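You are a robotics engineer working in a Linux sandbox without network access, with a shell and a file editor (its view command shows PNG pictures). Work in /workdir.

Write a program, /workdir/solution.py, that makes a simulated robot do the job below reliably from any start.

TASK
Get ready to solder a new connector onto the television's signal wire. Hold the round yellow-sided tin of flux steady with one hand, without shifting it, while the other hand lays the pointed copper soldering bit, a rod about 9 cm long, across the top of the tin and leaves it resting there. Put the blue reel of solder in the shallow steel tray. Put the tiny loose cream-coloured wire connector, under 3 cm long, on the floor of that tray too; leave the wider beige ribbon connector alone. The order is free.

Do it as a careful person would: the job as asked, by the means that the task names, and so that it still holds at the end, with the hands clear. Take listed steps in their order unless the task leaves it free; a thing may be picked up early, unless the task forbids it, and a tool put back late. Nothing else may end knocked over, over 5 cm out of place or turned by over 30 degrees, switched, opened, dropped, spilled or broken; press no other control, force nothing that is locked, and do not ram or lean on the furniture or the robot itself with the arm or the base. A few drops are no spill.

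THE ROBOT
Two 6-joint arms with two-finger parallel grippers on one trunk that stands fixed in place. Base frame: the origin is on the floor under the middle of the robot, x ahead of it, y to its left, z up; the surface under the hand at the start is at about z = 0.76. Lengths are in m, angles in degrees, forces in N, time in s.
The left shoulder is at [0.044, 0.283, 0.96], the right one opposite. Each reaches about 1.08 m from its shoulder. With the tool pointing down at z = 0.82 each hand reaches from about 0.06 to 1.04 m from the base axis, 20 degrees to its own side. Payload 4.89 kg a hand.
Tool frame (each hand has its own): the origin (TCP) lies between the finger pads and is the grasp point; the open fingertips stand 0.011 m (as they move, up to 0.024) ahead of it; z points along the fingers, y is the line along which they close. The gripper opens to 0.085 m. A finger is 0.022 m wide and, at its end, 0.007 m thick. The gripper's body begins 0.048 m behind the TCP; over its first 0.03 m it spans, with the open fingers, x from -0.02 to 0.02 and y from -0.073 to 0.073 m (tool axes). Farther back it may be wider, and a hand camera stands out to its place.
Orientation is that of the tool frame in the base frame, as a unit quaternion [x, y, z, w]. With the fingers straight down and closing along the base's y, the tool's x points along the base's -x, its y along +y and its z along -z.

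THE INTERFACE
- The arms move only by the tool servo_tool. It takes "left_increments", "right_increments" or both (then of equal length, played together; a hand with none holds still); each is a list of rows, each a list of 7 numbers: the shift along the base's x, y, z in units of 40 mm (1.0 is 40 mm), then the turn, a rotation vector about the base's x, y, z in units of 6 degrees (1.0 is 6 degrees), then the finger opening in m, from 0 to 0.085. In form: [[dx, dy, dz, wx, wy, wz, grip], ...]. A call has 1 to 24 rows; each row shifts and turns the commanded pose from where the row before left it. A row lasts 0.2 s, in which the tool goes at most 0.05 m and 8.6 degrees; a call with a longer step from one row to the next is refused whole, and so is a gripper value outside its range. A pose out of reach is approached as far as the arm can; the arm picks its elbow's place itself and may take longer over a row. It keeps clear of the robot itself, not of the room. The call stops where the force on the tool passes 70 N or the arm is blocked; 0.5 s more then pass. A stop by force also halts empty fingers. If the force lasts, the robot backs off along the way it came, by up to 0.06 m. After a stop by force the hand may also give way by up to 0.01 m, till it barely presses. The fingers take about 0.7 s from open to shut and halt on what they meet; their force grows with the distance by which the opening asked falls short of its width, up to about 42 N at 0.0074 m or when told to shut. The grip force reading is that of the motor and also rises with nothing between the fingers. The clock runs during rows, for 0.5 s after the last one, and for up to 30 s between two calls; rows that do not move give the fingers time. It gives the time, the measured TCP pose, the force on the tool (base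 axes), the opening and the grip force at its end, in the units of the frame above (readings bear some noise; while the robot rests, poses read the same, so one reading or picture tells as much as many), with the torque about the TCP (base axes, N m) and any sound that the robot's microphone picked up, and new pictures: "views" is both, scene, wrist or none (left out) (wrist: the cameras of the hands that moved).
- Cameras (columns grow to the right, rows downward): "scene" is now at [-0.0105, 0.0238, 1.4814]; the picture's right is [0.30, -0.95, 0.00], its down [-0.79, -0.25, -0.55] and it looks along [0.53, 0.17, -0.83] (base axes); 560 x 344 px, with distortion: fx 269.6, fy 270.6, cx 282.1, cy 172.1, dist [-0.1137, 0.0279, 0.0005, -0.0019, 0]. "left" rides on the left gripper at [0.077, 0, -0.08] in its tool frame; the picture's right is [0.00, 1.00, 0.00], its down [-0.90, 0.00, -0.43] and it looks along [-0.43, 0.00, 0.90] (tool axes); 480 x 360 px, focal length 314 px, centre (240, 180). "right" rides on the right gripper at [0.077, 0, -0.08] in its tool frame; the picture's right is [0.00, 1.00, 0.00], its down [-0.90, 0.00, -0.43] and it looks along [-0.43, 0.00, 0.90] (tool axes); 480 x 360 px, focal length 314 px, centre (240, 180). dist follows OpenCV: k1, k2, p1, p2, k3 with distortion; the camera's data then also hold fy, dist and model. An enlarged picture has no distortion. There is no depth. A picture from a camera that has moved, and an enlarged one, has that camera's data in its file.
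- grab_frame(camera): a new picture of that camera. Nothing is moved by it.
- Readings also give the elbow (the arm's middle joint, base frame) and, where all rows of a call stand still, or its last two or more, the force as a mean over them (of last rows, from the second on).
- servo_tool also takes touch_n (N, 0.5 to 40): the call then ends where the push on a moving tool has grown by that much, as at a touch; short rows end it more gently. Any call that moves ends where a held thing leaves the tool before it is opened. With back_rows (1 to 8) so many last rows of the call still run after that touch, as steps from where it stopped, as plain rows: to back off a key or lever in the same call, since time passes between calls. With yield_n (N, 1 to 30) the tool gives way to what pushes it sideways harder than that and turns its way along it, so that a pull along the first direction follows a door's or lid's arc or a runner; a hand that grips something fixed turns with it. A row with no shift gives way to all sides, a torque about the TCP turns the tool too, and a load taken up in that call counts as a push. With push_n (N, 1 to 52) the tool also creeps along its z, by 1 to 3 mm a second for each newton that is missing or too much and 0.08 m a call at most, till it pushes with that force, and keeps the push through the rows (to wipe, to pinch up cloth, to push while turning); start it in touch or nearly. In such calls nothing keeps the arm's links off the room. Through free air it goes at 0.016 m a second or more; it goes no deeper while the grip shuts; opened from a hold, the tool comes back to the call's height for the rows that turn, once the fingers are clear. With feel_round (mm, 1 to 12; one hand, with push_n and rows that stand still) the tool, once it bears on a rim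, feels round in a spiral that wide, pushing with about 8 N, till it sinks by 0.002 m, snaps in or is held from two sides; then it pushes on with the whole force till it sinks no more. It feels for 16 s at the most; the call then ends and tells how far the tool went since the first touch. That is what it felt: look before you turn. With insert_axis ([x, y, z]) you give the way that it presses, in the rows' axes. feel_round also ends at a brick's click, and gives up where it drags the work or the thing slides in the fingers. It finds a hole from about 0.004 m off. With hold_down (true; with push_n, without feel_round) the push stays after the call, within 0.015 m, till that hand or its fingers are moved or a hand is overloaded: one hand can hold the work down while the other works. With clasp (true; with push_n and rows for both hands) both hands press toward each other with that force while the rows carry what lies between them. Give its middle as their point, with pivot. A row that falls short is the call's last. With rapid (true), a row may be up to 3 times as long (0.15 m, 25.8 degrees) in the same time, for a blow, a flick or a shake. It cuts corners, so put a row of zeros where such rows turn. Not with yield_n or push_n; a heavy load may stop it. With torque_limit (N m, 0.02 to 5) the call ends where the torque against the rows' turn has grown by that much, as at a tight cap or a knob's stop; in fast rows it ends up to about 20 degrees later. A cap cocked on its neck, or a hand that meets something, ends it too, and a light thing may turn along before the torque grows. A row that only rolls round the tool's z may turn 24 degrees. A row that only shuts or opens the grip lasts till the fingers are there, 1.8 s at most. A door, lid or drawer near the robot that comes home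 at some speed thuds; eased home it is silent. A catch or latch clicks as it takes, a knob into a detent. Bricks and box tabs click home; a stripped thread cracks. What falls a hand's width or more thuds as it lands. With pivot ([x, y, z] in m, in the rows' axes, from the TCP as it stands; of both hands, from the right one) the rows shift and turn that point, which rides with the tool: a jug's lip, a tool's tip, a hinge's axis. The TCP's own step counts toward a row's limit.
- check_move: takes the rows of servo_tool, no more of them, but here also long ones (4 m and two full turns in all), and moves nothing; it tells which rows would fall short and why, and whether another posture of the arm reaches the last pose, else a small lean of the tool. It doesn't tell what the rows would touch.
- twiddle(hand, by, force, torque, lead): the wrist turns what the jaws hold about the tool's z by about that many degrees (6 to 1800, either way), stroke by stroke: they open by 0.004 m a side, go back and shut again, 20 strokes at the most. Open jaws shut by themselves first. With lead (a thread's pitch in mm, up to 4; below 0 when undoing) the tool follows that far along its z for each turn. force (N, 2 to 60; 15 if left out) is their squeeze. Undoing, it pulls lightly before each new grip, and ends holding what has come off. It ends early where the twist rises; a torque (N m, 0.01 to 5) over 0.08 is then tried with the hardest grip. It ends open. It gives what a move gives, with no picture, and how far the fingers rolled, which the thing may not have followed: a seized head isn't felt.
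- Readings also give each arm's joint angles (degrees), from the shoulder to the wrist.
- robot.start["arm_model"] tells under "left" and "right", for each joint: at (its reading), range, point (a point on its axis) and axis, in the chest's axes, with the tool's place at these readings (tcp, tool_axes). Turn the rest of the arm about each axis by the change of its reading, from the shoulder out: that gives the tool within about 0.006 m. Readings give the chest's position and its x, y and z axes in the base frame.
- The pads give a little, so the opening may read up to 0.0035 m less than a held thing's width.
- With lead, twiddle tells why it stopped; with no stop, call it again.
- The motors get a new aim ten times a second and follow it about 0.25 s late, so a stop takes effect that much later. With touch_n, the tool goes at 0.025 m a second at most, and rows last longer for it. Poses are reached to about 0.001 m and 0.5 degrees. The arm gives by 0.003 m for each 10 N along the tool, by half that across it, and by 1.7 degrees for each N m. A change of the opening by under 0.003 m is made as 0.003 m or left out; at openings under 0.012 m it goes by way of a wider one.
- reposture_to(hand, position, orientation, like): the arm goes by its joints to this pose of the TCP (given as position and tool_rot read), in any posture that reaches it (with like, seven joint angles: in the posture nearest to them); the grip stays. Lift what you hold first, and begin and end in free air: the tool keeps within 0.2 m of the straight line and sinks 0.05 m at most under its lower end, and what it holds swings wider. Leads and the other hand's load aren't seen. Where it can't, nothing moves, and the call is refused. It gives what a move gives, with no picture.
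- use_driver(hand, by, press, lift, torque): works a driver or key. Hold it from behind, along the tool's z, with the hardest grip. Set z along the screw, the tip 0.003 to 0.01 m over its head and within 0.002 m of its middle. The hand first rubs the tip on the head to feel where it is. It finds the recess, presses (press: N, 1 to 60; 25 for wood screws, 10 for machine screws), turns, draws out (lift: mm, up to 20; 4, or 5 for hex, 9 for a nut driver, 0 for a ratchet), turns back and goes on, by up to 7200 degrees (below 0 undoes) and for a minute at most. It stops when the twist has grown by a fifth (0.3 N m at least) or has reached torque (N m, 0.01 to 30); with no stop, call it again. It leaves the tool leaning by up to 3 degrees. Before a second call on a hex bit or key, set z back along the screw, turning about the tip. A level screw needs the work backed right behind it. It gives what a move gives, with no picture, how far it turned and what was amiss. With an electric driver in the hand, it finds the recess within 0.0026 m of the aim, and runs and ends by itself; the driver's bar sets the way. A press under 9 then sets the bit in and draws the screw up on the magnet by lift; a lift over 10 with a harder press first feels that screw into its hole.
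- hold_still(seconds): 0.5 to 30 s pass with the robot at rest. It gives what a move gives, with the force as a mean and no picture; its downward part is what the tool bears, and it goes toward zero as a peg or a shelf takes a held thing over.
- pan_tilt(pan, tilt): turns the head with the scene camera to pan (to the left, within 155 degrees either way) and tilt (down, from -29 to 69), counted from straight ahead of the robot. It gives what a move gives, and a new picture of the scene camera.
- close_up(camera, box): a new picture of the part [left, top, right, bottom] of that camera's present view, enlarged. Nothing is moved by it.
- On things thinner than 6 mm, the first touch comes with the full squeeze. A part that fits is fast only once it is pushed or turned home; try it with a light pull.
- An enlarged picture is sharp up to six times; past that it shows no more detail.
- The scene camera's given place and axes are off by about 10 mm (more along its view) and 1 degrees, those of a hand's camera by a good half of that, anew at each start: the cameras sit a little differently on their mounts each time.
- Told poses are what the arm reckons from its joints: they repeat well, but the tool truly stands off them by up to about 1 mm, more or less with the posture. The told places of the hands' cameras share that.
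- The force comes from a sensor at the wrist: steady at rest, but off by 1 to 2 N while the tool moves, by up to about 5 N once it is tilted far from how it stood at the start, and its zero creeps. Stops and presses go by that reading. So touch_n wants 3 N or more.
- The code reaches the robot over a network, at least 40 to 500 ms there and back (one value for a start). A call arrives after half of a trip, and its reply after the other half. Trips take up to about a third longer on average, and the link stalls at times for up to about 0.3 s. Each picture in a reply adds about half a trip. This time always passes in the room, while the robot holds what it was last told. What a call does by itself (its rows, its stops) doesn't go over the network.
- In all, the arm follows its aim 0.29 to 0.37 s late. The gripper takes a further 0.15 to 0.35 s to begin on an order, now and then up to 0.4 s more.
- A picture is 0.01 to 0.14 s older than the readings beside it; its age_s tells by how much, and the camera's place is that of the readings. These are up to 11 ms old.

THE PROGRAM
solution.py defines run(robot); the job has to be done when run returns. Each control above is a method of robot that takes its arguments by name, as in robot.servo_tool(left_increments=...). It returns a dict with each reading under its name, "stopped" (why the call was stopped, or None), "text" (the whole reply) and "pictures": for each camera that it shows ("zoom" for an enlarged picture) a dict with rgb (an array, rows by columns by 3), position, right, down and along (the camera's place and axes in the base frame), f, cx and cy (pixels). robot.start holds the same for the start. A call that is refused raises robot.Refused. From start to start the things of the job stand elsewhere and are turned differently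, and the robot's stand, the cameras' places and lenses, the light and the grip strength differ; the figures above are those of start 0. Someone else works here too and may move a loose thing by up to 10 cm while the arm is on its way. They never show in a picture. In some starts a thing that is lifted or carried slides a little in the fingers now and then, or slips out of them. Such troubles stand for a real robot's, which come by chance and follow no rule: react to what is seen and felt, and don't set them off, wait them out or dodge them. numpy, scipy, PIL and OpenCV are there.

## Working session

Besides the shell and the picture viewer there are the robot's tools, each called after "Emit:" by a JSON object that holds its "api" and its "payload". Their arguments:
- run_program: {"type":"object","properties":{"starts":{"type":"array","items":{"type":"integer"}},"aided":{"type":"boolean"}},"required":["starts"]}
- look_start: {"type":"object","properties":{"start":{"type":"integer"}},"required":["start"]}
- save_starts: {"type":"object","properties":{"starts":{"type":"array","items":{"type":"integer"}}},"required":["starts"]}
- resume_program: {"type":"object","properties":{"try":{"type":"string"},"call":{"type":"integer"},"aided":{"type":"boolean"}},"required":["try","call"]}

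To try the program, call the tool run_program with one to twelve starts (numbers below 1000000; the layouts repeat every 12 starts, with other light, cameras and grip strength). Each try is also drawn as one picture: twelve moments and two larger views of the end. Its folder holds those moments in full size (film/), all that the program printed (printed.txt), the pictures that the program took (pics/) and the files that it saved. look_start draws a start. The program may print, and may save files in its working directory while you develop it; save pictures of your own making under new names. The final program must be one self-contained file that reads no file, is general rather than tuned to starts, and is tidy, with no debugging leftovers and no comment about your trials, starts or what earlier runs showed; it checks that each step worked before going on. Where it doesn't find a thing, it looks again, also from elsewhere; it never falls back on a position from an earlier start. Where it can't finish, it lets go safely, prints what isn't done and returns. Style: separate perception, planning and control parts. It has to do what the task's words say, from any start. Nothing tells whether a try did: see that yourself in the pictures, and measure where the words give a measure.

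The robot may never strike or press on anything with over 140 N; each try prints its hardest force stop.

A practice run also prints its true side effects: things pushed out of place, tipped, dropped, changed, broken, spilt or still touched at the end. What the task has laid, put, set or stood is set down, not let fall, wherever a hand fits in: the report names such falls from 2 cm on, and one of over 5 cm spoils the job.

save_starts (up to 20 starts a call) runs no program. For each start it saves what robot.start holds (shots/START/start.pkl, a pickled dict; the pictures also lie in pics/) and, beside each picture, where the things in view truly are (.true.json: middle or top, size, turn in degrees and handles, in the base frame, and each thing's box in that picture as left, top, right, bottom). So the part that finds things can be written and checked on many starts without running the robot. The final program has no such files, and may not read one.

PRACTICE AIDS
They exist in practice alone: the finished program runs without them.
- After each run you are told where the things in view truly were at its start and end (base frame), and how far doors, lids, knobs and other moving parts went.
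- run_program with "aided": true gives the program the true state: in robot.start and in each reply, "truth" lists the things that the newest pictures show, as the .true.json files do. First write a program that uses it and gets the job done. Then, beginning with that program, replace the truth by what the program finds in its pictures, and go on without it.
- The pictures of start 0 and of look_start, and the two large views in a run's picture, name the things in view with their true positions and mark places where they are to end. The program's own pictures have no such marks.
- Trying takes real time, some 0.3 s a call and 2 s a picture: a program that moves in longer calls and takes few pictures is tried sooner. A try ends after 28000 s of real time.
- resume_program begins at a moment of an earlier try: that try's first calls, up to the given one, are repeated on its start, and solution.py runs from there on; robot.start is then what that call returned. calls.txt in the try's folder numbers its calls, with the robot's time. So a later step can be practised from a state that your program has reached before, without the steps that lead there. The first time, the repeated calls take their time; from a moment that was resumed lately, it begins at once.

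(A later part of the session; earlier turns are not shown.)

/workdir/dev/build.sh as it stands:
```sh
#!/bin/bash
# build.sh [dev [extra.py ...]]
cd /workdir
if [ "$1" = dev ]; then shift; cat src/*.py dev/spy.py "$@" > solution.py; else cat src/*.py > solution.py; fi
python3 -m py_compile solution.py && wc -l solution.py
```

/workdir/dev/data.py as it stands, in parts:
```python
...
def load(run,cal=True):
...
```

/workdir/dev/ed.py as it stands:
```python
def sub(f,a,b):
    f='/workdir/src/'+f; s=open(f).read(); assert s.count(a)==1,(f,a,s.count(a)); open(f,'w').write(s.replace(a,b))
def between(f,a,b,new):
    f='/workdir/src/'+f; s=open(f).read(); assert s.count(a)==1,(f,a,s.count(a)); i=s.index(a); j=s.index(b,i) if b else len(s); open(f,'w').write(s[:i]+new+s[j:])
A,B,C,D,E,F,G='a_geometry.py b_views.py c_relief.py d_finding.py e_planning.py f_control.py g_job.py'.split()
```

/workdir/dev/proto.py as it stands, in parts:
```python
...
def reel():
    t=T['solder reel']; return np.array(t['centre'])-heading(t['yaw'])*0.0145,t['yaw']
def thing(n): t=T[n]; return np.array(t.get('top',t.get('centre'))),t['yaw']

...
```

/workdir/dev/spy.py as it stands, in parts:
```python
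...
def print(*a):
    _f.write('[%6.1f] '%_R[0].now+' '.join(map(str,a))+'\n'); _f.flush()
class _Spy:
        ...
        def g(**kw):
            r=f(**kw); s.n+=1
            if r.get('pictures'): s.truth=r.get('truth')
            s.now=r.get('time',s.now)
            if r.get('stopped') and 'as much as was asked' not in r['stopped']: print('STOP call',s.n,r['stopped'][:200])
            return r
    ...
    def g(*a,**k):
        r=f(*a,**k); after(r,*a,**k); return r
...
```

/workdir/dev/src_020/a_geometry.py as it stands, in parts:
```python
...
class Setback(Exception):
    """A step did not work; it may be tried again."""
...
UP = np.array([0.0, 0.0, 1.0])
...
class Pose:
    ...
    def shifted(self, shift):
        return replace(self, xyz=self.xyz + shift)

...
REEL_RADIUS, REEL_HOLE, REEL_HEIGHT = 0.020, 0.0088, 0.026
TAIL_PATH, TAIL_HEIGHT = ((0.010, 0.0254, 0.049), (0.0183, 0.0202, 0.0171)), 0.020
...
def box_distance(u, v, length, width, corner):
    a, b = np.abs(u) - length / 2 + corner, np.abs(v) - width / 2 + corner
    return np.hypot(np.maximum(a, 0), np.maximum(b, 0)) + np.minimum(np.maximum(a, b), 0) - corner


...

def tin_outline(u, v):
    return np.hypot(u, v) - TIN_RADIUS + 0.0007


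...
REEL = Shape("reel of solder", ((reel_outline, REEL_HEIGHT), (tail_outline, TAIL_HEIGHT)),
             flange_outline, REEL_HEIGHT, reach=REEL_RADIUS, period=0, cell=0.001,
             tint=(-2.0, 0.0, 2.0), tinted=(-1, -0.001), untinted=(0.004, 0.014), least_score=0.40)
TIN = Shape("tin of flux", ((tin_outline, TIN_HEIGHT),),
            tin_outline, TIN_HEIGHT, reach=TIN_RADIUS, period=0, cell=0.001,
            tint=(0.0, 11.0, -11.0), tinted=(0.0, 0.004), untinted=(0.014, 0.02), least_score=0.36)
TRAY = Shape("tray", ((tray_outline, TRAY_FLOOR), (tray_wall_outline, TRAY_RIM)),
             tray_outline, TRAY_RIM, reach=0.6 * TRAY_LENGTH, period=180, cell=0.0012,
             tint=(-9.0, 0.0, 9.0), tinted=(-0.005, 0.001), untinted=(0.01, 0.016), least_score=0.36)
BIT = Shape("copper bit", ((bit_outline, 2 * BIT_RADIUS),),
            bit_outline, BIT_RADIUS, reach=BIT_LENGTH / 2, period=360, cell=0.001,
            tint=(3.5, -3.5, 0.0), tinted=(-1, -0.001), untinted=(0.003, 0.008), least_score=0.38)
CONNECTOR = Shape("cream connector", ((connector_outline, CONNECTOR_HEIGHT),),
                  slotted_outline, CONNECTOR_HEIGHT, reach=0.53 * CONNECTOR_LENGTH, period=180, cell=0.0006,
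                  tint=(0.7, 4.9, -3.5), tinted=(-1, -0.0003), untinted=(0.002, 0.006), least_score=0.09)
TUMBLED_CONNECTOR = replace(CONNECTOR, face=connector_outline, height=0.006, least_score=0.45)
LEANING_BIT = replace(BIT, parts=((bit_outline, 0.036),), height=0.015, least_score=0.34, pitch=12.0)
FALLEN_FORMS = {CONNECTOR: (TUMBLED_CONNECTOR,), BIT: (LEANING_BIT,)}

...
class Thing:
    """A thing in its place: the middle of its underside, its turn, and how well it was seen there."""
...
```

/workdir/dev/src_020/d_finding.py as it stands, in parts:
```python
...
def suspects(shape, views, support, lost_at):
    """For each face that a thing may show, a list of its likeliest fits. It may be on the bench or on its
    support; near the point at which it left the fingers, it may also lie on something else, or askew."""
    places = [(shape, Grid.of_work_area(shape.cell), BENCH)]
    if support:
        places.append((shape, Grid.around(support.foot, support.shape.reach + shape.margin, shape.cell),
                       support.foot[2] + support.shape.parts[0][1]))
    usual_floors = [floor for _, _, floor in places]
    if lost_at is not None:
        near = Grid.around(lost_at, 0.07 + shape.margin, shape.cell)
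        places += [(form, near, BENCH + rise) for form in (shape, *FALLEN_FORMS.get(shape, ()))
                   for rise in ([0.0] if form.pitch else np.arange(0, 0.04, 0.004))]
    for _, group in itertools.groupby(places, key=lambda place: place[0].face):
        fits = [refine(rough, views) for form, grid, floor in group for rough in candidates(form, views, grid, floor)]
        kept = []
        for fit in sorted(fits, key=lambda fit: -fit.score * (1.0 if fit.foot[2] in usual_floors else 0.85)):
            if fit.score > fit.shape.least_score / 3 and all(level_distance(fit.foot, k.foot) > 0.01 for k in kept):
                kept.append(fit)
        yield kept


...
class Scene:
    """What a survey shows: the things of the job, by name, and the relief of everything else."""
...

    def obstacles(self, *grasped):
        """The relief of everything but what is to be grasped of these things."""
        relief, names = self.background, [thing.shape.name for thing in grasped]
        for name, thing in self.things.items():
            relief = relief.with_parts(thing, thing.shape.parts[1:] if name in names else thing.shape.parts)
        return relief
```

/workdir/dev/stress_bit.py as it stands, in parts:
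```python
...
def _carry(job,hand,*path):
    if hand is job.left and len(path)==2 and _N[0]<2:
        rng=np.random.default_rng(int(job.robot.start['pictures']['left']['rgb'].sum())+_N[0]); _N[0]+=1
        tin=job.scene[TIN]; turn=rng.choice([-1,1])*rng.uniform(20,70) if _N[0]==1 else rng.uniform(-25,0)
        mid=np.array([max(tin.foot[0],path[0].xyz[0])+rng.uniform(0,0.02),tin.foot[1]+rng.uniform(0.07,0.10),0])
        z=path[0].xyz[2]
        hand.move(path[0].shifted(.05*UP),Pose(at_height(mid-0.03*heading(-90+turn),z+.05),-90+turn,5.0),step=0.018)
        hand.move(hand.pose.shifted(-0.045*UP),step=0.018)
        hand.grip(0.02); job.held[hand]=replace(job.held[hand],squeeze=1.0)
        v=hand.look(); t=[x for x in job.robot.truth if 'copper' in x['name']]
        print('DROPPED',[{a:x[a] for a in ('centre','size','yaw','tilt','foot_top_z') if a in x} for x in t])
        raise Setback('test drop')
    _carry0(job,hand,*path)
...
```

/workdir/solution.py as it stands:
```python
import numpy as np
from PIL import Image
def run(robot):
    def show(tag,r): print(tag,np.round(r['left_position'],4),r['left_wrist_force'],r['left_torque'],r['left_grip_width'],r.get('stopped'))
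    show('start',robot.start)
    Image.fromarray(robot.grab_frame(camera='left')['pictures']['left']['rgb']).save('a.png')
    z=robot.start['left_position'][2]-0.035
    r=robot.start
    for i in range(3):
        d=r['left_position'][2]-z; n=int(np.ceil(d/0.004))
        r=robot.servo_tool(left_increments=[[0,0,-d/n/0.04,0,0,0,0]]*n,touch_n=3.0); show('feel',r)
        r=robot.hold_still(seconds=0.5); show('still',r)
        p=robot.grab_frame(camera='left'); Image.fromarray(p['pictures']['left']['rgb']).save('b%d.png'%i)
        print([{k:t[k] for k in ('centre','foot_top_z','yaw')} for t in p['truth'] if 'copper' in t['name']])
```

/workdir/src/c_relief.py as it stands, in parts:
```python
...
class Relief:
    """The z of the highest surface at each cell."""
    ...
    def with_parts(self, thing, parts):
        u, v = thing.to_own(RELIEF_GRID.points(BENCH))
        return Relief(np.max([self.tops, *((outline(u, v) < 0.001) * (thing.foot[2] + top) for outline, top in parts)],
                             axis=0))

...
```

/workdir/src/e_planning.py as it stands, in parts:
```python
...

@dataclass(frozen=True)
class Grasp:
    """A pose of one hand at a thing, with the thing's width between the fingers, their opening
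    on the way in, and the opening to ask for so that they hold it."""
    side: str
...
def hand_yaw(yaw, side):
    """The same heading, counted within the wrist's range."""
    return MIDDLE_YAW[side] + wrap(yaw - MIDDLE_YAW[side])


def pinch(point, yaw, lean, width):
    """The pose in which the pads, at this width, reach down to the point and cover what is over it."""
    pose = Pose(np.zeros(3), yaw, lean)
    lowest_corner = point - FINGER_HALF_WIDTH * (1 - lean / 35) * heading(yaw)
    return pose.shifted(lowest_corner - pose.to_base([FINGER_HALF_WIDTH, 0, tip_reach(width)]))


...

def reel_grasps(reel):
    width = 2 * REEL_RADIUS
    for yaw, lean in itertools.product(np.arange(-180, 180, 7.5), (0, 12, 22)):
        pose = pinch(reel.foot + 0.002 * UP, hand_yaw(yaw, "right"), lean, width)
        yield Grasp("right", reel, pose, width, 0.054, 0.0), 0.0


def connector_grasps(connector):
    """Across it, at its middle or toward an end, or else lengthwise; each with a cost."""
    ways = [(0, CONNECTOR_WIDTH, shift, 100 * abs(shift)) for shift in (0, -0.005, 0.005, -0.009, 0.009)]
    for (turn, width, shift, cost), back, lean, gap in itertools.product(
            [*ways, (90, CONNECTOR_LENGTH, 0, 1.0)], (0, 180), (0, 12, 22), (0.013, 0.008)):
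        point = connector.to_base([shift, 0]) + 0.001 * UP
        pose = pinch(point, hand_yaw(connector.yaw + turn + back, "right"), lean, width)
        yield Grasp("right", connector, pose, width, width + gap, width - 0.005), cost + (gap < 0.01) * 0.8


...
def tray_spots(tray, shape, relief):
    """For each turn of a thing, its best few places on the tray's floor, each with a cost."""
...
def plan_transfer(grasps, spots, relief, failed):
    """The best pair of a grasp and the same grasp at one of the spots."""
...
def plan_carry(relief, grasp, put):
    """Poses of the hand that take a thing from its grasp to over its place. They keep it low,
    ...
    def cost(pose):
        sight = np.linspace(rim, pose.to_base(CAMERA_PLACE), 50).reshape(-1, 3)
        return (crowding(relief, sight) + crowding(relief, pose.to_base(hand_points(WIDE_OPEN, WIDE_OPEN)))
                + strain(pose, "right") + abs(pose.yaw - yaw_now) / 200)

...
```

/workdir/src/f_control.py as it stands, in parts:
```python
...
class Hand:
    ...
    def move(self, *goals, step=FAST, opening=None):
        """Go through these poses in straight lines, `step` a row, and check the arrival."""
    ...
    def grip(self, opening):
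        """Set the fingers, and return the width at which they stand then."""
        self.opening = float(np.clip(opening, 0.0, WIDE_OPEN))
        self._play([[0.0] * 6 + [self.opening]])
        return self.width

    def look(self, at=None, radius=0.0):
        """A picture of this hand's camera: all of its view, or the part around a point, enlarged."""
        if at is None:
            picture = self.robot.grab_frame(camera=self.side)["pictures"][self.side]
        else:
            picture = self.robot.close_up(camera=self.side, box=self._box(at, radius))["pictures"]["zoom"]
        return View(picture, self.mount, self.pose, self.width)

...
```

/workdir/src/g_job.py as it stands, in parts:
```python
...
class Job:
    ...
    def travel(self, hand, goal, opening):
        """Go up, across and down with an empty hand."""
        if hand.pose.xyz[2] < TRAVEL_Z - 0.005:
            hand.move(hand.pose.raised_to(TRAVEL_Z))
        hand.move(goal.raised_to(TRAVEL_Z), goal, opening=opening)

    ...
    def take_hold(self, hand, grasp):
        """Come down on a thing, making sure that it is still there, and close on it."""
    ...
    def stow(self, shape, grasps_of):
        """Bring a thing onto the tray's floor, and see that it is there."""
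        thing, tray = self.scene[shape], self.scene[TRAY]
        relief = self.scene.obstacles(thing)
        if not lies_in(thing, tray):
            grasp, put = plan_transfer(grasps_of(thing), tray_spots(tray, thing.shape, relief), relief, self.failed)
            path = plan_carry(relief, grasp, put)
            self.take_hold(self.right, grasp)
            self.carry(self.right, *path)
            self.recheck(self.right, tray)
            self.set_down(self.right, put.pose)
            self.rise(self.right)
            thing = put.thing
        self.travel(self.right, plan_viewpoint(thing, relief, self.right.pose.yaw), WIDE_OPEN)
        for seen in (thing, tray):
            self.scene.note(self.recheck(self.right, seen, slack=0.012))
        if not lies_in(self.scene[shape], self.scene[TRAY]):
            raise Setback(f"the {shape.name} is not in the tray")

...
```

```bash
cd /workdir && cat > /tmp/e.py <<'EOF'
exec(open('dev/ed.py').read())
sub(A,'''def tin_outline(u, v):''','''def toppled_outline(u, v):
    """The reel on its side, with its axis along u."""
    return box_distance(u, v, REEL_HEIGHT, 2 * REEL_RADIUS, 0.001)


def toppled_flanges_outline(u, v):
    return box_distance(np.abs(u) - REEL_HEIGHT / 2 + 0.001, v, 0.003, 1.4 * REEL_RADIUS, 0.001)


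def toppled_tail_outline(u, v):
    """Wherever the tail of a toppled reel may be."""
    return box_distance(u, v, 0.016, 0.104, 0.001)


def tin_outline(u, v):''')
sub(A,'''FALLEN_FORMS = {CONNECTOR: (TUMBLED_CONNECTOR,), BIT: (LEANING_BIT,)}''','''TOPPLED_REEL = replace(REEL, parts=((toppled_outline, 2 * REEL_RADIUS), (toppled_tail_outline, TAIL_HEIGHT)),
                       face=toppled_flanges_outline, height=0.034, period=180,
                       tinted=(-1, 0.0005), untinted=(0.008, 0.014), least_score=0.32)
FALLEN_FORMS = {CONNECTOR: TUMBLED_CONNECTOR, BIT: LEANING_BIT, REEL: TOPPLED_REEL}''')
sub(D,'for form in (shape, *FALLEN_FORMS.get(shape, ()))','for form in (shape, FALLEN_FORMS[shape])')
sub(D,'    if lost_at is not None:','    if lost_at is not None and shape in FALLEN_FORMS:')
between(E,'def reel_grasps(reel):','def connector_grasps','''def reel_grasps(reel):
    """Across its flanges from any side, or by its two faces if it has toppled; each with a cost."""
    width, turns = (REEL_HEIGHT, (-90, 90)) if reel.shape is TOPPLED_REEL else (2 * REEL_RADIUS, np.arange(0, 360, 7.5))
    for turn, lean in itertools.product(turns, (0, 12, 22)):
        pose = pinch(reel.foot + 0.002 * UP, hand_yaw(reel.yaw + turn, "right"), lean, width)
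        yield Grasp("right", reel, pose, width, width + 0.014, 0.0), 0.0


''')
EOF
python3 /tmp/e.py; cat > dev/stress_reel.py <<'EOF'


# ---- development only: topples the reel ----
_N=[0]; _carry0=Job.carry
def _carry(job,hand,*path):
    if 'reel' in job.held[hand].thing.shape.name and job.held[hand].thing.shape is REEL and _N[0]<2:
        _N[0]+=1
        p=path[min(2,len(path)-1)]
        hand.move(path[0],p,step=0.018)
        sign=1 if abs(p.yaw)>60 else -1
        hand.move(replace(p.shifted(0.02*UP),lean=-50.0),step=0.018)
        hand.move(hand.pose.shifted(-0.025*UP),step=0.018)
        hand.grip(0.06); job.held[hand]=replace(job.held[hand],squeeze=1.0)
        hand.move(hand.pose.shifted(0.06*UP),replace(hand.pose.shifted(0.08*UP),lean=0.0))
        v=hand.look(); t=[x for x in job.robot.truth if 'reel' in x['name']]
        print('DROPPED',[{a:x[a] for a in ('centre','size','yaw','tilt','foot_top_z') if a in x} for x in t])
        raise Setback('test drop')
    _carry0(job,hand,*path)
Job.carry=_carry
Job.lay_bit=lambda s: None
EOF
dev/build.sh dev dev/stress_reel.py
```

```text
1417 solution.py
```

Emit:
{"api": "run_program", "payload": {"starts": [0,1,5,9], "aided": true}}

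```text
start 0: the program ran to its end; ended at 662 s after 310 calls; force stops 0; side effects: solder reel tipped; picture: runs/024_start0/film.png
truly, at the start (base frame, m): flux tin middle [0.483, 0.061, 0.769], turned -108.0 degrees; copper soldering bit middle [0.46, 0.168, 0.765], turned -90.0 degrees; solder reel middle [0.69, 0.036, 0.773], turned 171.0 degrees; parts tray top [0.86, -0.17, 0.763], turned -95.0 degrees; cream wire connector middle [0.502, 0.12, 0.763], turned -180.0 degrees; neck board harness middle [0.566, 0.342, 0.874]; anode lead middle [0.683, 0.32, 0.897]; yoke harness middle [0.652, 0.367, 0.867]; TV main board middle [0.647, 0.294, 0.807], turned -57.0 degrees; ribbon connector middle [0.591, 0.179, 0.769], turned -13.0 degrees; pink high-voltage wire middle [0.597, 0.16, 0.766]; tester switch middle [0.687, -0.135, 0.795], turned to -10.0 degrees (shut -10.0, open 10.0); white signal wire middle [0.562, 0.089, 0.765]; AV line tester middle [0.7, -0.17, 0.777], turned -86.0 degrees; opened television middle [0.644, 0.408, 0.926], turned -57.0 degrees; screw middle [0.589, -0.126, 0.762], turned 130.0 degrees
truly, at the end (base frame, m): flux tin middle [0.483, 0.061, 0.769], turned -108.0 degrees; copper soldering bit middle [0.46, 0.168, 0.765], turned -90.0 degrees; solder reel middle [0.696, -0.027, 0.784], turned 123.0 degrees; parts tray top [0.86, -0.17, 0.763], turned -95.0 degrees; cream wire connector middle [0.856, -0.196, 0.767], turned -170.0 degrees; far socket switch middle [0.505, -0.327, 0.798], turned to -10.0 degrees (shut -10.0, open 10.0); middle socket switch middle [0.467, -0.305, 0.798], turned to -10.0 degrees (shut -10.0, open 10.0); heat sink middle [0.566, -0.276, 0.775], turned -40.0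 degrees; red slider middle [0.496, -0.195, 0.774], slid to -0.0 (shut 0.0, open 0.012); black plug adapter middle [0.449, -0.336, 0.812], turned -30.0 degrees; screw middle [0.535, -0.227, 0.762], turned -140.0 degrees; disc capacitor middle [0.562, -0.184, 0.762], turned -70.0 degrees; disc capacitor middle [0.545, -0.173, 0.762], turned -150.0 degrees; black jumper wire middle [0.542, -0.178, 0.761]; slide switch middle [0.498, -0.196, 0.765], turned -4.0 degrees; disc capacitor middle [0.529, -0.179, 0.762], turned 157.0 degrees
truly, parts that move: tester switch turns from -10 (shut) to 10 (open) degrees: -10 at the start, -10 to -10 on the way, -10 at the end; middle socket switch turns from -10 (shut) to 10 (open) degrees: -10 at the start, -10 to -10 on the way, -10 at the end; near socket switch turns from -10 (shut) to 10 (open) degrees: -10 at the start, -10 to -10 on the way, -10 at the end; red slider slides from 0 (shut) to 12 (open) mm: -0 at the start, -0 to -0 on the way, -0 at the end; black test button slides from 0 (shut) to 1 (open) mm: -0 at the start, -0 to -0 on the way, -0 at the end; sprung battery contact slides from 0 (shut) to 4 (open) mm: -0 at the start, -0 to -0 on the way, -0 at the end; bench drawer slides from 0 (shut) to 330 (open) mm: 216 at the start, 216 to 216 on the way, 216 at the end; far socket switch turns from -10 (shut) to 10 (open) degrees: -10 at the start, -10 to -10 on the way, -10 at the end

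start 1: the program ran to its end; ended at 606 s after 305 calls; force stops 0; side effects: solder reel tipped; picture: runs/024_start1/film.png
truly, at the start (base frame, m): flux tin middle [0.487, 0.11, 0.769], turned -144.0 degrees; copper soldering bit middle [0.46, 0.218, 0.765], turned -90.0 degrees; solder reel middle [0.704, 0.063, 0.773], turned -100.0 degrees; parts tray top [0.86, -0.12, 0.763], turned -95.0 degrees; cream wire connector middle [0.416, 0.116, 0.763], turned 44.0 degrees; anode lead middle [0.683, 0.37, 0.897]; neck board harness middle [0.566, 0.392, 0.874]; yoke harness middle [0.652, 0.417, 0.867]; TV main board middle [0.647, 0.344, 0.807], turned -57.0 degrees; ribbon connector middle [0.591, 0.229, 0.769], turned -13.0 degrees; pink high-voltage wire middle [0.597, 0.21, 0.766]; red slider middle [0.496, -0.145, 0.774], slid to -0.0 (shut 0.0, open 0.012); middle socket switch middle [0.467, -0.255, 0.798], turned to -10.0 degrees (shut -10.0, open 10.0); far socket switch middle [0.505, -0.277, 0.798], turned to -10.0 degrees (shut -10.0, open 10.0); black plug adapter middle [0.449, -0.286, 0.812], turned -30.0 degrees; near socket switch middle [0.431, -0.234, 0.798], turned to -10.0 degrees (shut -10.0, open 10.0)
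truly, at the end (base frame, m): flux tin middle [0.487, 0.11, 0.769], turned -144.0 degrees; copper soldering bit middle [0.46, 0.218, 0.765], turned -90.0 degrees; solder reel middle [0.606, 0.173, 0.773], turned 117.0 degrees; parts tray top [0.86, -0.12, 0.763], turned -95.0 degrees; cream wire connector middle [0.858, -0.146, 0.767], turned 55.0 degrees; far socket switch middle [0.505, -0.277, 0.798], turned to -10.0 degrees (shut -10.0, open 10.0); black plug adapter middle [0.449, -0.286, 0.812], turned -30.0 degrees; middle socket switch middle [0.467, -0.255, 0.798], turned to -10.0 degrees (shut -10.0, open 10.0); heat sink middle [0.566, -0.226, 0.775], turned -40.0 degrees; orange iron plug middle [0.416, -0.26, 0.808], turned -30.0 degrees; near socket switch middle [0.431, -0.234, 0.798], turned to -10.0 degrees (shut -10.0, open 10.0); soldering iron middle [0.5, -0.229, 0.773], turned -33.0 degrees; red slider middle [0.496, -0.145, 0.774], slid to -0.0 (shut 0.0, open 0.012); screw middle [0.504, -0.177, 0.762], turned 150.0 degrees; extension board middle [0.457, -0.272, 0.778], turned -30.0 degrees; disc capacitor middle [0.562, -0.134, 0.762], turned -70.0 degrees
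truly, parts that move: red slider slides from 0 (shut) to 12 (open) mm: -0 at the start, -0 to -0 on the way, -0 at the end; middle socket switch turns from -10 (shut) to 10 (open) degrees: -10 at the start, -10 to -10 on the way, -10 at the end; far socket switch turns from -10 (shut) to 10 (open) degrees: -10 at the start, -10 to -10 on the way, -10 at the end; near socket switch turns from -10 (shut) to 10 (open) degrees: -10 at the start, -10 to -10 on the way, -10 at the end; tester switch turns from -10 (shut) to 10 (open) degrees: -10 at the start, -10 to -10 on the way, -10 at the end; black test button slides from 0 (shut) to 1 (open) mm: -0 at the start, -0 to -0 on the way, -0 at the end; sprung battery contact slides from 0 (shut) to 4 (open) mm: -0 at the start, -0 to -0 on the way, -0 at the end; bench drawer slides from 0 (shut) to 330 (open) mm: 216 at the start, 216 to 216 on the way, 216 at the end

start 5: the program ran to its end; ended at 242 s after 125 calls; force stops 0; side effects: solder reel tipped; picture: runs/024_start5/film.png
truly, at the start (base frame, m): flux tin middle [0.534, 0.058, 0.769], turned -128.0 degrees; copper soldering bit middle [0.51, 0.168, 0.765], turned -90.0 degrees; solder reel middle [0.74, 0.034, 0.773], turned 176.0 degrees; parts tray top [0.91, -0.17, 0.763], turned -95.0 degrees; cream wire connector middle [0.649, 0.018, 0.763], turned -37.0 degrees; neck board harness middle [0.616, 0.342, 0.874]; yoke harness middle [0.702, 0.367, 0.867]; anode lead middle [0.733, 0.32, 0.897]; TV main board middle [0.697, 0.294, 0.807], turned -57.0 degrees; ribbon connector middle [0.641, 0.179, 0.769], turned -13.0 degrees; tester switch middle [0.737, -0.135, 0.795], turned to -10.0 degrees (shut -10.0, open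 10.0); pink high-voltage wire middle [0.647, 0.16, 0.766]; disc capacitor middle [0.612, -0.184, 0.762], turned -70.0 degrees; red slider middle [0.546, -0.195, 0.774], slid to -0.0 (shut 0.0, open 0.012); disc capacitor middle [0.595, -0.173, 0.762], turned -150.0 degrees; screw middle [0.606, -0.145, 0.762], turned 100.0 degrees
truly, at the end (base frame, m): flux tin middle [0.534, 0.058, 0.769], turned -128.0 degrees; copper soldering bit middle [0.51, 0.168, 0.765], turned -90.0 degrees; solder reel middle [0.901, -0.188, 0.783], turned -125.0 degrees; parts tray top [0.91, -0.17, 0.763], turned -95.0 degrees; cream wire connector middle [0.902, -0.134, 0.767], turned -50.0 degrees; black plug adapter middle [0.499, -0.336, 0.812], turned -30.0 degrees; middle socket switch middle [0.517, -0.305, 0.798], turned to -10.0 degrees (shut -10.0, open 10.0); orange iron plug middle [0.466, -0.31, 0.808], turned -30.0 degrees; near socket switch middle [0.481, -0.284, 0.798], turned to -10.0 degrees (shut -10.0, open 10.0); far socket switch middle [0.555, -0.327, 0.798], turned to -10.0 degrees (shut -10.0, open 10.0); red slider middle [0.546, -0.195, 0.774], slid to -0.0 (shut 0.0, open 0.012); soldering iron middle [0.55, -0.279, 0.773], turned -33.0 degrees; slide switch middle [0.548, -0.196, 0.765], turned -4.0 degrees; silver capacitor middle [0.511, -0.221, 0.767], turned -60.0 degrees; screw middle [0.554, -0.227, 0.762], turned 150.0 degrees; heat sink middle [0.616, -0.276, 0.775], turned -40.0 degrees
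truly, parts that move: tester switch turns from -10 (shut) to 10 (open) degrees: -10 at the start, -10 to -10 on the way, -10 at the end; red slider slides from 0 (shut) to 12 (open) mm: -0 at the start, -0 to -0 on the way, -0 at the end; far socket switch turns from -10 (shut) to 10 (open) degrees: -10 at the start, -10 to -10 on the way, -10 at the end; number 3 key slides from 0 (shut) to 1 (open) mm: -0 at the start, -0 to -0 on the way, -0 at the end; black test button slides from 0 (shut) to 1 (open) mm: -0 at the start, -0 to -0 on the way, -0 at the end; sprung battery contact slides from 0 (shut) to 4 (open) mm: -0 at the start, -0 to -0 on the way, -0 at the end; red power key slides from 0 (shut) to 1 (open) mm: -0 at the start, -0 to -0 on the way, -0 at the end; bench drawer slides from 0 (shut) to 330 (open) mm: 216 at the start, 216 to 216 on the way, 216 at the end

start 9: the program ran to its end; ended at 254 s after 128 calls; force stops 0; side effects: solder reel tipped; picture: runs/024_start9/film.png
truly, at the start (base frame, m): flux tin middle [0.49, 0.062, 0.769], turned 160.0 degrees; copper soldering bit middle [0.46, 0.168, 0.765], turned -90.0 degrees; solder reel middle [0.671, 0.032, 0.773], turned -138.0 degrees; parts tray top [0.86, -0.17, 0.763], turned -95.0 degrees; cream wire connector middle [0.582, -0.016, 0.763], turned -97.0 degrees; neck board harness middle [0.566, 0.342, 0.874]; anode lead middle [0.683, 0.32, 0.897]; yoke harness middle [0.652, 0.367, 0.867]; TV main board middle [0.647, 0.294, 0.807], turned -57.0 degrees; iron rest middle [0.73, -0.285, 0.782], turned -2.0 degrees; heat sink middle [0.566, -0.276, 0.775], turned -40.0 degrees; ribbon connector middle [0.591, 0.179, 0.769], turned -13.0 degrees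; pink high-voltage wire middle [0.597, 0.16, 0.766]; AV line tester middle [0.7, -0.17, 0.777], turned -86.0 degrees; tester switch middle [0.687, -0.135, 0.795], turned to -10.0 degrees (shut -10.0, open 10.0); black plug adapter middle [0.449, -0.336, 0.812], turned -30.0 degrees
truly, at the end (base frame, m): flux tin middle [0.49, 0.062, 0.769], turned 160.0 degrees; copper soldering bit middle [0.46, 0.168, 0.765], turned -90.0 degrees; solder reel middle [0.865, -0.19, 0.788], turned -65.0 degrees; parts tray top [0.86, -0.17, 0.763], turned -95.0 degrees; cream wire connector middle [0.874, -0.143, 0.767], turned -140.0 degrees; far socket switch middle [0.505, -0.327, 0.798], turned to -10.0 degrees (shut -10.0, open 10.0); heat sink middle [0.566, -0.276, 0.775], turned -40.0 degrees; middle socket switch middle [0.467, -0.305, 0.798], turned to -10.0 degrees (shut -10.0, open 10.0); red slider middle [0.496, -0.195, 0.774], slid to -0.0 (shut 0.0, open 0.012); black plug adapter middle [0.449, -0.336, 0.812], turned -30.0 degrees; screw middle [0.535, -0.227, 0.762], turned -140.0 degrees; disc capacitor middle [0.562, -0.184, 0.762], turned -70.0 degrees; disc capacitor middle [0.545, -0.173, 0.762], turned -150.0 degrees; black jumper wire middle [0.542, -0.178, 0.761]; slide switch middle [0.498, -0.196, 0.765], turned -4.0 degrees; disc capacitor middle [0.529, -0.179, 0.762], turned 157.0 degrees
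truly, parts that move: tester switch turns from -10 (shut) to 10 (open) degrees: -10 at the start, -10 to -10 on the way, -10 at the end; red slider slides from 0 (shut) to 12 (open) mm: -0 at the start, -0 to -0 on the way, -0 at the end; black test button slides from 0 (shut) to 1 (open) mm: -0 at the start, -0 to -0 on the way, -0 at the end; sprung battery contact slides from 0 (shut) to 4 (open) mm: -0 at the start, -0 to -0 on the way, -0 at the end; near socket switch turns from -10 (shut) to 10 (open) degrees: -10 at the start, -10 to -10 on the way, -10 at the end; far socket switch turns from -10 (shut) to 10 (open) degrees: -10 at the start, -10 to -10 on the way, -10 at the end; middle socket switch turns from -10 (shut) to 10 (open) degrees: -10 at the start, -10 to -10 on the way, -10 at the end
```

```bash
cd /workdir && cat > /tmp/e.py <<'EOF'
exec(open('dev/ed.py').read())
between(A,'def toppled_outline','def tin_outline','')
between(A,'TOPPLED_REEL = ','\n\n@dataclass(frozen=True)\nclass Thing','FALLEN_FORMS = {CONNECTOR: (TUMBLED_CONNECTOR,), BIT: (LEANING_BIT,)}\n')
sub(D,'for form in (shape, FALLEN_FORMS[shape])','for form in (shape, *FALLEN_FORMS.get(shape, ()))')
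sub(D,'    if lost_at is not None and shape in FALLEN_FORMS:','    if lost_at is not None:')
between(E,'def reel_grasps(reel):','def connector_grasps','''def reel_grasps(reel):
    """Across its flanges, from any side; each with a cost."""
    width = 2 * REEL_RADIUS
    for yaw, lean in itertools.product(np.arange(-180, 180, 7.5), (0, 12, 22)):
        pose = pinch(reel.foot + 0.002 * UP, hand_yaw(yaw, "right"), lean, width)
        yield Grasp("right", reel, pose, width, 0.054, 0.0), 0.0


''')
between(D,'    def obstacles(self',None,'''    def without(self, *absent):
        """The relief of everything but these things."""
        relief, names = self.background, [thing.shape.name for thing in absent]
        for name, thing in self.things.items():
            if name not in names:
                relief = relief.with_parts(thing, thing.shape.parts)
        return relief

    def around(self, thing):
        """The relief of everything but the part of this thing that is to be grasped."""
        return self.without(thing).with_parts(thing, thing.shape.parts[1:])
''')
s=open('src/g_job.py').read()
s=s.replace('relief = self.scene.obstacles(thing)','relief = self.scene.around(thing)').replace('self.scene.obstacles(','self.scene.without(')
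s=s.replace('''            path = plan_carry(relief, grasp, put)
            self.take_hold(self.right, grasp)''','''            path = plan_carry(self.scene.without(thing), grasp, put)
            self.take_hold(self.right, grasp)''')
open('src/g_job.py','w').write(s)
for f in ('src/e_planning.py','dev/spy.py'):
    s=open(f).read().replace('.obstacles(','.without('); open(f,'w').write(s)
EOF
python3 /tmp/e.py; diff dev/src_020/a_geometry.py src/a_geometry.py; grep -n 'obstacles' src/*.py; dev/build.sh; awk 'length>120{print FILENAME": "FNR}' src/*.py; python3 -m pyflakes solution.py 2>&1 | head
cat > /tmp/r2.py <<'EOF'
exec(open('/workdir/dev/relshow.py').read())
for f in sorted(glob.glob('/tmp/sc_019*.pkl')):
    th,tops=pickle.load(open(f,'rb')); sc=Scene.__new__(Scene); sc.background=Relief(tops)
    sc.things={s.name:Thing(s,*th[s.name]) for s in (TRAY,TIN,REEL,CONNECTOR,BIT)}
    t=sc[REEL]; rel=sc.around(t); g,p=plan_transfer(reel_grasps(t),tray_spots(sc[TRAY],REEL,rel),rel,[])
    print(f[8:],' '.join('%.0f'%((q.xyz[2]-g.pose.xyz[2])*1000) for q in plan_carry(sc.without(t),g,p)))
EOF
python3 /tmp/r2.py
```

```text
1329 solution.py
python3.13: No module named pyflakes
019_start30_0.pkl 29 29 29 29 29 29 33 37 41 41 44 46 49 49 49 49 49 49 49
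019_start31_0.pkl 29 30 30 31 31 36 40 45 45 46 48 49 49 49 49 49 49 49
019_start32_0.pkl 29 29 29 29 29 30 33 37 42 44 45 46 48 49 49 49 49 49 49
019_start33_0.pkl 29 29 29 29 30 35 40 45 45 45 45 46 48 49 49 49 49 49 49
019_start34_0.pkl 39 39 39 39 42 44 47 47 47 46 47 48 49 49 49 49 49 49 49
019_start35_0.pkl 39 39 42 44 47 47 47 48 48 49 49 49 49 49 49 43 38
019_start36_0.pkl 32 36 39 39 39 40 40 41 41 41 41 44 46 49 49 49 49 49 49
019_start37_0.pkl 29 29 30 36 42 47 47 47 48 48 49 49 49 49 49 49 49
019_start38_0.pkl 29 29 29 29 31 35 39 41 41 41 44 46 49 49 49 49 49 49 49
019_start39_0.pkl 33 33 33 37 41 45 45 45 46 48 49 49 49 49 49 49 43 38
019_start40_0.pkl 29 29 29 30 36 42 47 47 47 48 48 49 49 49 49 49 49 49 49
019_start41_0.pkl 29 30 30 31 31 36 40 45 45 46 48 49 49 49 49 49 49 43 38
```

```bash
cd /workdir && cat > dev/lint.py <<'EOF'
import ast,re,collections
src=open('/workdir/solution.py').read(); tree=ast.parse(src)
words=collections.Counter(re.findall(r'\w+',src))
for n in ast.walk(tree):
    names=[]
    if isinstance(n,(ast.FunctionDef,ast.ClassDef)): names=[n.name]
    elif isinstance(n,ast.Name) and isinstance(n.ctx,ast.Store): names=[n.id]
    elif isinstance(n,ast.Attribute) and isinstance(n.ctx,ast.Store): names=[n.attr]
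    elif isinstance(n,ast.alias): names=[n.asname or n.name]
    for k in names:
        if words[k]<2 and not k.startswith('_'): print('unused',k,n.lineno)
for f in ast.walk(tree):
    if isinstance(f,ast.FunctionDef):
        loads={n.id for n in ast.walk(f) if isinstance(n,ast.Name) and isinstance(n.ctx,ast.Load)}
        stores={n.id for n in ast.walk(f) if isinstance(n,ast.Name) and isinstance(n.ctx,ast.Store)}|{a.arg for a in f.args.args}
        for k in stores-loads-{'_','self','cls'}: print('unused local',f.name,k)
print([i+1 for i,l in enumerate(src.splitlines()) if len(l)>120 or l!=l.rstrip()])
EOF
python3 dev/lint.py; sed -n '/^class Job/,$p' solution.py
```

```text
[]
class Job:
    def __init__(self, robot):
        self.robot = robot
        reading = dict(robot.start)
        self.left, self.right = Hand(robot, "left", reading), Hand(robot, "right", reading)
        self.calibrated = False
        self.surveys = 0
        self.scene = None
        self.failed = []
        self.held = {}
        self.trails = {}
        self.lost = {}
        self.first_places = {}

    # ---- looking -----------------------------------------------------------------------

    def survey(self):
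        """Look the bench over with both hands' cameras, each time from somewhat other places."""
        shift = SURVEY_SHIFTS[self.surveys % len(SURVEY_SHIFTS)]
        self.surveys += 1
        self.clear_hands()
        views = self.left.look_from(station.shifted(shift) for station in LEFT_SURVEY)
        self.left.move(LEFT_CLEAR, LEFT_REST)
        views += self.right.look_from(station.shifted(shift) for station in RIGHT_SURVEY)
        if not self.calibrated:
            self.calibrated = calibrate(views) >= 60
        if not self.calibrated:
            raise Setback("the cameras could not be calibrated")
        things = {}
        for shape, support in ((TRAY, None), (TIN, None), (REEL, TRAY), (CONNECTOR, TRAY), (BIT, TIN)):
            thing = next(filter(None, self.search(shape, views, support and things.get(support.name))), None)
            if thing:
                things[shape.name] = thing
        return Scene(views, things)

    def search(self, shape, views, support):
        """What becomes of each suspect: first by the survey's views, then by a closer look."""
        for fits in suspects(shape, views, support, self.lost.get(shape.name)):
            yield from (recognised(fit, views) for fit in fits)
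            yield from (self.inspect(fit, views[len(LEFT_SURVEY):]) for fit in fits[:4])

    def inspect(self, suspect, views):
        """Look at a doubtful thing in enlarged pictures, from where some of these views were taken."""
        close = self.right.look_from(vantages(suspect, views), suspect.middle, suspect.shape.margin + 0.025)
        return recognised(refine(suspect, close), close)

    def recheck(self, hand, thing, slack=0.007):
        """Take a close look at a thing. Returns it as seen now, unless it has gone from its place."""
        shape = thing.shape
        view = hand.look(thing.middle, shape.margin + 0.012)
        seen = refine(thing, [view], slack + 0.008)
        if not beyond_doubt(seen, [view]) or view.apart(seen.middle, thing.middle) > slack:
            raise Setback(f"the {shape.name} is not where it should be")
        return seen

    # ---- handling ----------------------------------------------------------------------

    def travel(self, hand, goal, opening):
        """Go up, across and down with an empty hand."""
        if hand.pose.xyz[2] < TRAVEL_Z - 0.005:
            hand.move(hand.pose.raised_to(TRAVEL_Z))
        hand.move(goal.raised_to(TRAVEL_Z), goal, opening=opening)

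    def clear_hands(self):
        self.travel(self.right, RIGHT_REST, WIDE_OPEN)
        self.left.move(self.left.pose.raised_to(LEFT_CLEAR.xyz[2]), LEFT_CLEAR, opening=WIDE_OPEN)

    def take_hold(self, hand, grasp):
        """Come down on a thing, making sure that it is still there, and close on it."""
        name = grasp.thing.shape.name
        self.travel(hand, grasp.pose.shifted(HOVER * UP), grasp.opening)
        self.recheck(hand, grasp.thing)
        hand.move(grasp.pose.shifted(0.045 * UP))
        seen = self.recheck(hand, grasp.thing)
        across = heading(grasp.pose.yaw + 90)
        pose = grasp.pose.shifted(across * ((seen.foot - grasp.thing.foot) @ across))
        self.failed.append(grasp)
        hand.move(pose.shifted(0.042 * UP))
        if hand.feel_to(pose) > 0.003:
            raise Setback(f"the fingers met something on their way down to the {name}")
        self.held[hand], self.trails[hand] = grasp, [hand.pose]
        hand.grip(grasp.squeeze)
        if not (self.holds(hand) and -0.0075 < hand.width - grasp.width < 0.004):
            raise Setback(f"the fingers missed the {name}")
        self.failed.pop()

    def holds(self, hand):
        """Whether something keeps the fingers from shutting as far as they were told."""
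        return hand.width > self.held[hand].squeeze + 0.0015

    def check_holds(self):
        for hand, grasp in self.held.items():
            if not self.holds(hand):
                raise Setback(f"the {grasp.thing.shape.name} is no longer in the fingers")

    def carry(self, hand, *path):
        self.trails[hand] += path
        hand.move(*path, step=Hand.CARRYING)
        self.check_holds()

    def set_down(self, hand, pose, overshoot=0.004):
        hand.settle(pose.shifted(-overshoot * UP))
        self.let_go(hand)

    def let_go(self, hand):
        grasp = self.held.pop(hand)
        self.lost[grasp.thing.shape.name] = hand.pose.xyz
        hand.grip(grasp.opening if grasp.width > 0.05 else release_opening(grasp))

    def rise(self, hand):
        hand.move(hand.pose.shifted(0.04 * UP), step=0.012)

    def put_back(self, hand):
        """Return what the hand holds to where it was taken from, by the way that it came."""
        trail = self.trails[hand]
        reached = np.argmin([np.linalg.norm(pose.xyz - hand.pose.xyz) for pose in trail])
        try:
            if self.holds(hand) and reached:
                hand.move(*trail[reached:0:-1], step=Hand.CARRYING)
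                hand.settle(trail[0].shifted(-0.004 * UP))
        finally:
            self.let_go(hand)

    def withdraw(self):
        """Put back whatever is still held, and lift both hands clear."""
        for hand in (self.left, self.right):
            for step in (self.put_back, self.rise) if hand in self.held else (self.rise,):
                try:
                    step(hand)
                except (Setback, self.robot.Refused) as trouble:
                    print(f"While withdrawing: {trouble}.")

    def park(self):
        try:
            self.clear_hands()
        except (Setback, self.robot.Refused) as trouble:
            print(f"While parking: {trouble}.")

    # ---- the chores ----------------------------------------------------------------------

    def stow(self, shape, grasps_of):
        """Bring a thing onto the tray's floor, and see that it is there."""
        thing, tray = self.scene[shape], self.scene[TRAY]
        relief = self.scene.around(thing)
        if not lies_in(thing, tray):
            grasp, put = plan_transfer(grasps_of(thing), tray_spots(tray, thing.shape, relief), relief, self.failed)
            path = plan_carry(self.scene.without(thing), grasp, put)
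            self.take_hold(self.right, grasp)
            self.carry(self.right, *path)
            self.recheck(self.right, tray)
            self.set_down(self.right, put.pose)
            self.rise(self.right)
            thing = put.thing
        self.travel(self.right, plan_viewpoint(thing, relief, self.right.pose.yaw), WIDE_OPEN)
        for seen in (thing, tray):
            self.scene.note(self.recheck(self.right, seen, slack=0.012))
        if not lies_in(self.scene[shape], self.scene[TRAY]):
            raise Setback(f"the {shape.name} is not in the tray")

    def stow_reel(self):
        self.stow(REEL, reel_grasps)

    def stow_connector(self):
        self.stow(CONNECTOR, connector_grasps)

    def make_bit_handy(self):
        """If the bit leans, or lies where the leaning hand has no room, move it to near where it was first seen."""
        bit = self.scene[BIT]
        relief, first_place = self.scene.without(bit), self.first_places.setdefault(BIT.name, bit.foot)
        if not lies_handy(bit, relief, self.failed):
            grasp, put = plan_transfer(steep_bit_grasps(bit), handy_spots(first_place, relief), relief, self.failed)
            path = plan_carry(relief, grasp, put)
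            self.take_hold(self.left, grasp)
            self.carry(self.left, *path)
            self.set_down(self.left, put.pose)
            self.rise(self.left)
            self.scene.note(put.thing)

    def lay_bit(self):
        """Pick the bit up with the left hand, hold the tin with the right, and lay the bit across it."""
        bit, tin = self.scene[BIT], self.scene[TIN]
        if not rests_across(bit, tin):
            self.travel(self.right, RIGHT_REST, WIDE_OPEN)
            self.make_bit_handy()
            grasp, put, hold = plan_laying(self.scene[BIT], tin, self.scene, self.failed)
            waiting, away = waiting_pose(put), -heading(put.pose.yaw)
            self.take_hold(self.left, grasp)
            self.carry(self.left, self.left.pose.raised_to(waiting.xyz[2]), waiting)
            self.take_hold(self.right, hold)
            if self.left.feel_to(put.pose.shifted(LAYING_RISE * UP), force=5.0) > 0.003:
                raise Setback("the bit met something on its way over the tin")
            self.check_holds()
            self.set_down(self.left, put.pose, overshoot=0.0005)
            self.left.move(self.left.pose.shifted(0.012 * away + 0.025 * UP), step=0.008)
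            self.left.move(self.left.pose.shifted(0.03 * away + 0.10 * UP))
            self.let_go(self.right)
            self.rise(self.right)
            self.left.move(LEFT_CLEAR, LEFT_REST)
            bit = put.thing
        self.travel(self.right, plan_viewpoint(tin, self.scene.without(bit, tin), self.right.pose.yaw), WIDE_OPEN)
        if not rests_across(self.recheck(self.right, bit, slack=0.012), self.recheck(self.right, tin)):
            raise Setback("the bit does not rest across the tin")

    def attempt(self, chore):
        """Do a chore, looking the bench over anew after each setback. Returns whether it is done."""
        for _ in range(ATTEMPTS):
            try:
                self.scene = self.scene or self.survey()
                chore()
                return True
            except (Setback, self.robot.Refused) as trouble:
                print(f"Setback: {trouble}.")
                self.scene = None
                self.withdraw()
        return False


def lies_in(thing, tray):
    return thing.foot[2] < BENCH + TRAY_FLOOR + 0.003 and wall_gap(tray, thing.foot) > 0


def rests_across(bit, tin):
    along, across = bit.to_own(tin.foot)
    return bit.foot[2] > tin.foot[2] + TIN_HEIGHT / 2 and abs(along) < 0.013 and abs(across) < 0.013


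def run(robot):
    job = Job(robot)
    chores = {"the reel of solder is not in the tray": job.stow_reel,
              "the connector is not in the tray": job.stow_connector,
              "the bit does not lie across the tin": job.lay_bit}
    undone = [lack for lack, chore in chores.items() if not job.attempt(chore)]
    job.park()
    print("Not done: " + "; ".join(undone) + "." if undone else "Done.")
```

```bash
cd /workdir && cat > /tmp/e.py <<'EOF'
exec(open('dev/ed.py').read())
sub(G,'''        self.failed.append(grasp)
        hand.move(pose.shifted(0.042 * UP))''','''        hand.move(pose.shifted(0.042 * UP))''')
sub(G,'''        name = grasp.thing.shape.name
        self.travel(''','''        name = grasp.thing.shape.name
        self.failed.append(grasp)
        self.travel(''')
sub(G,'''        self.scene = None
        self.failed = []
        self.held = {}
        self.trails = {}
        self.lost = {}
        self.first_places = {}
''','''        self.scene = None           # the last survey, until a setback outdates it
        self.failed = []            # the grasps that were begun and did not succeed
        self.held = {}              # by hand: the grasp with which it holds something
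        self.trails = {}            # by hand: the poses through which it has carried that
        self.lost = {}              # by name: where a thing last left the fingers
        self.first_places = {}      # by name: where a thing lay before it was handled
''')
EOF
python3 /tmp/e.py; dev/build.sh dev
```

```text
1385 solution.py
```

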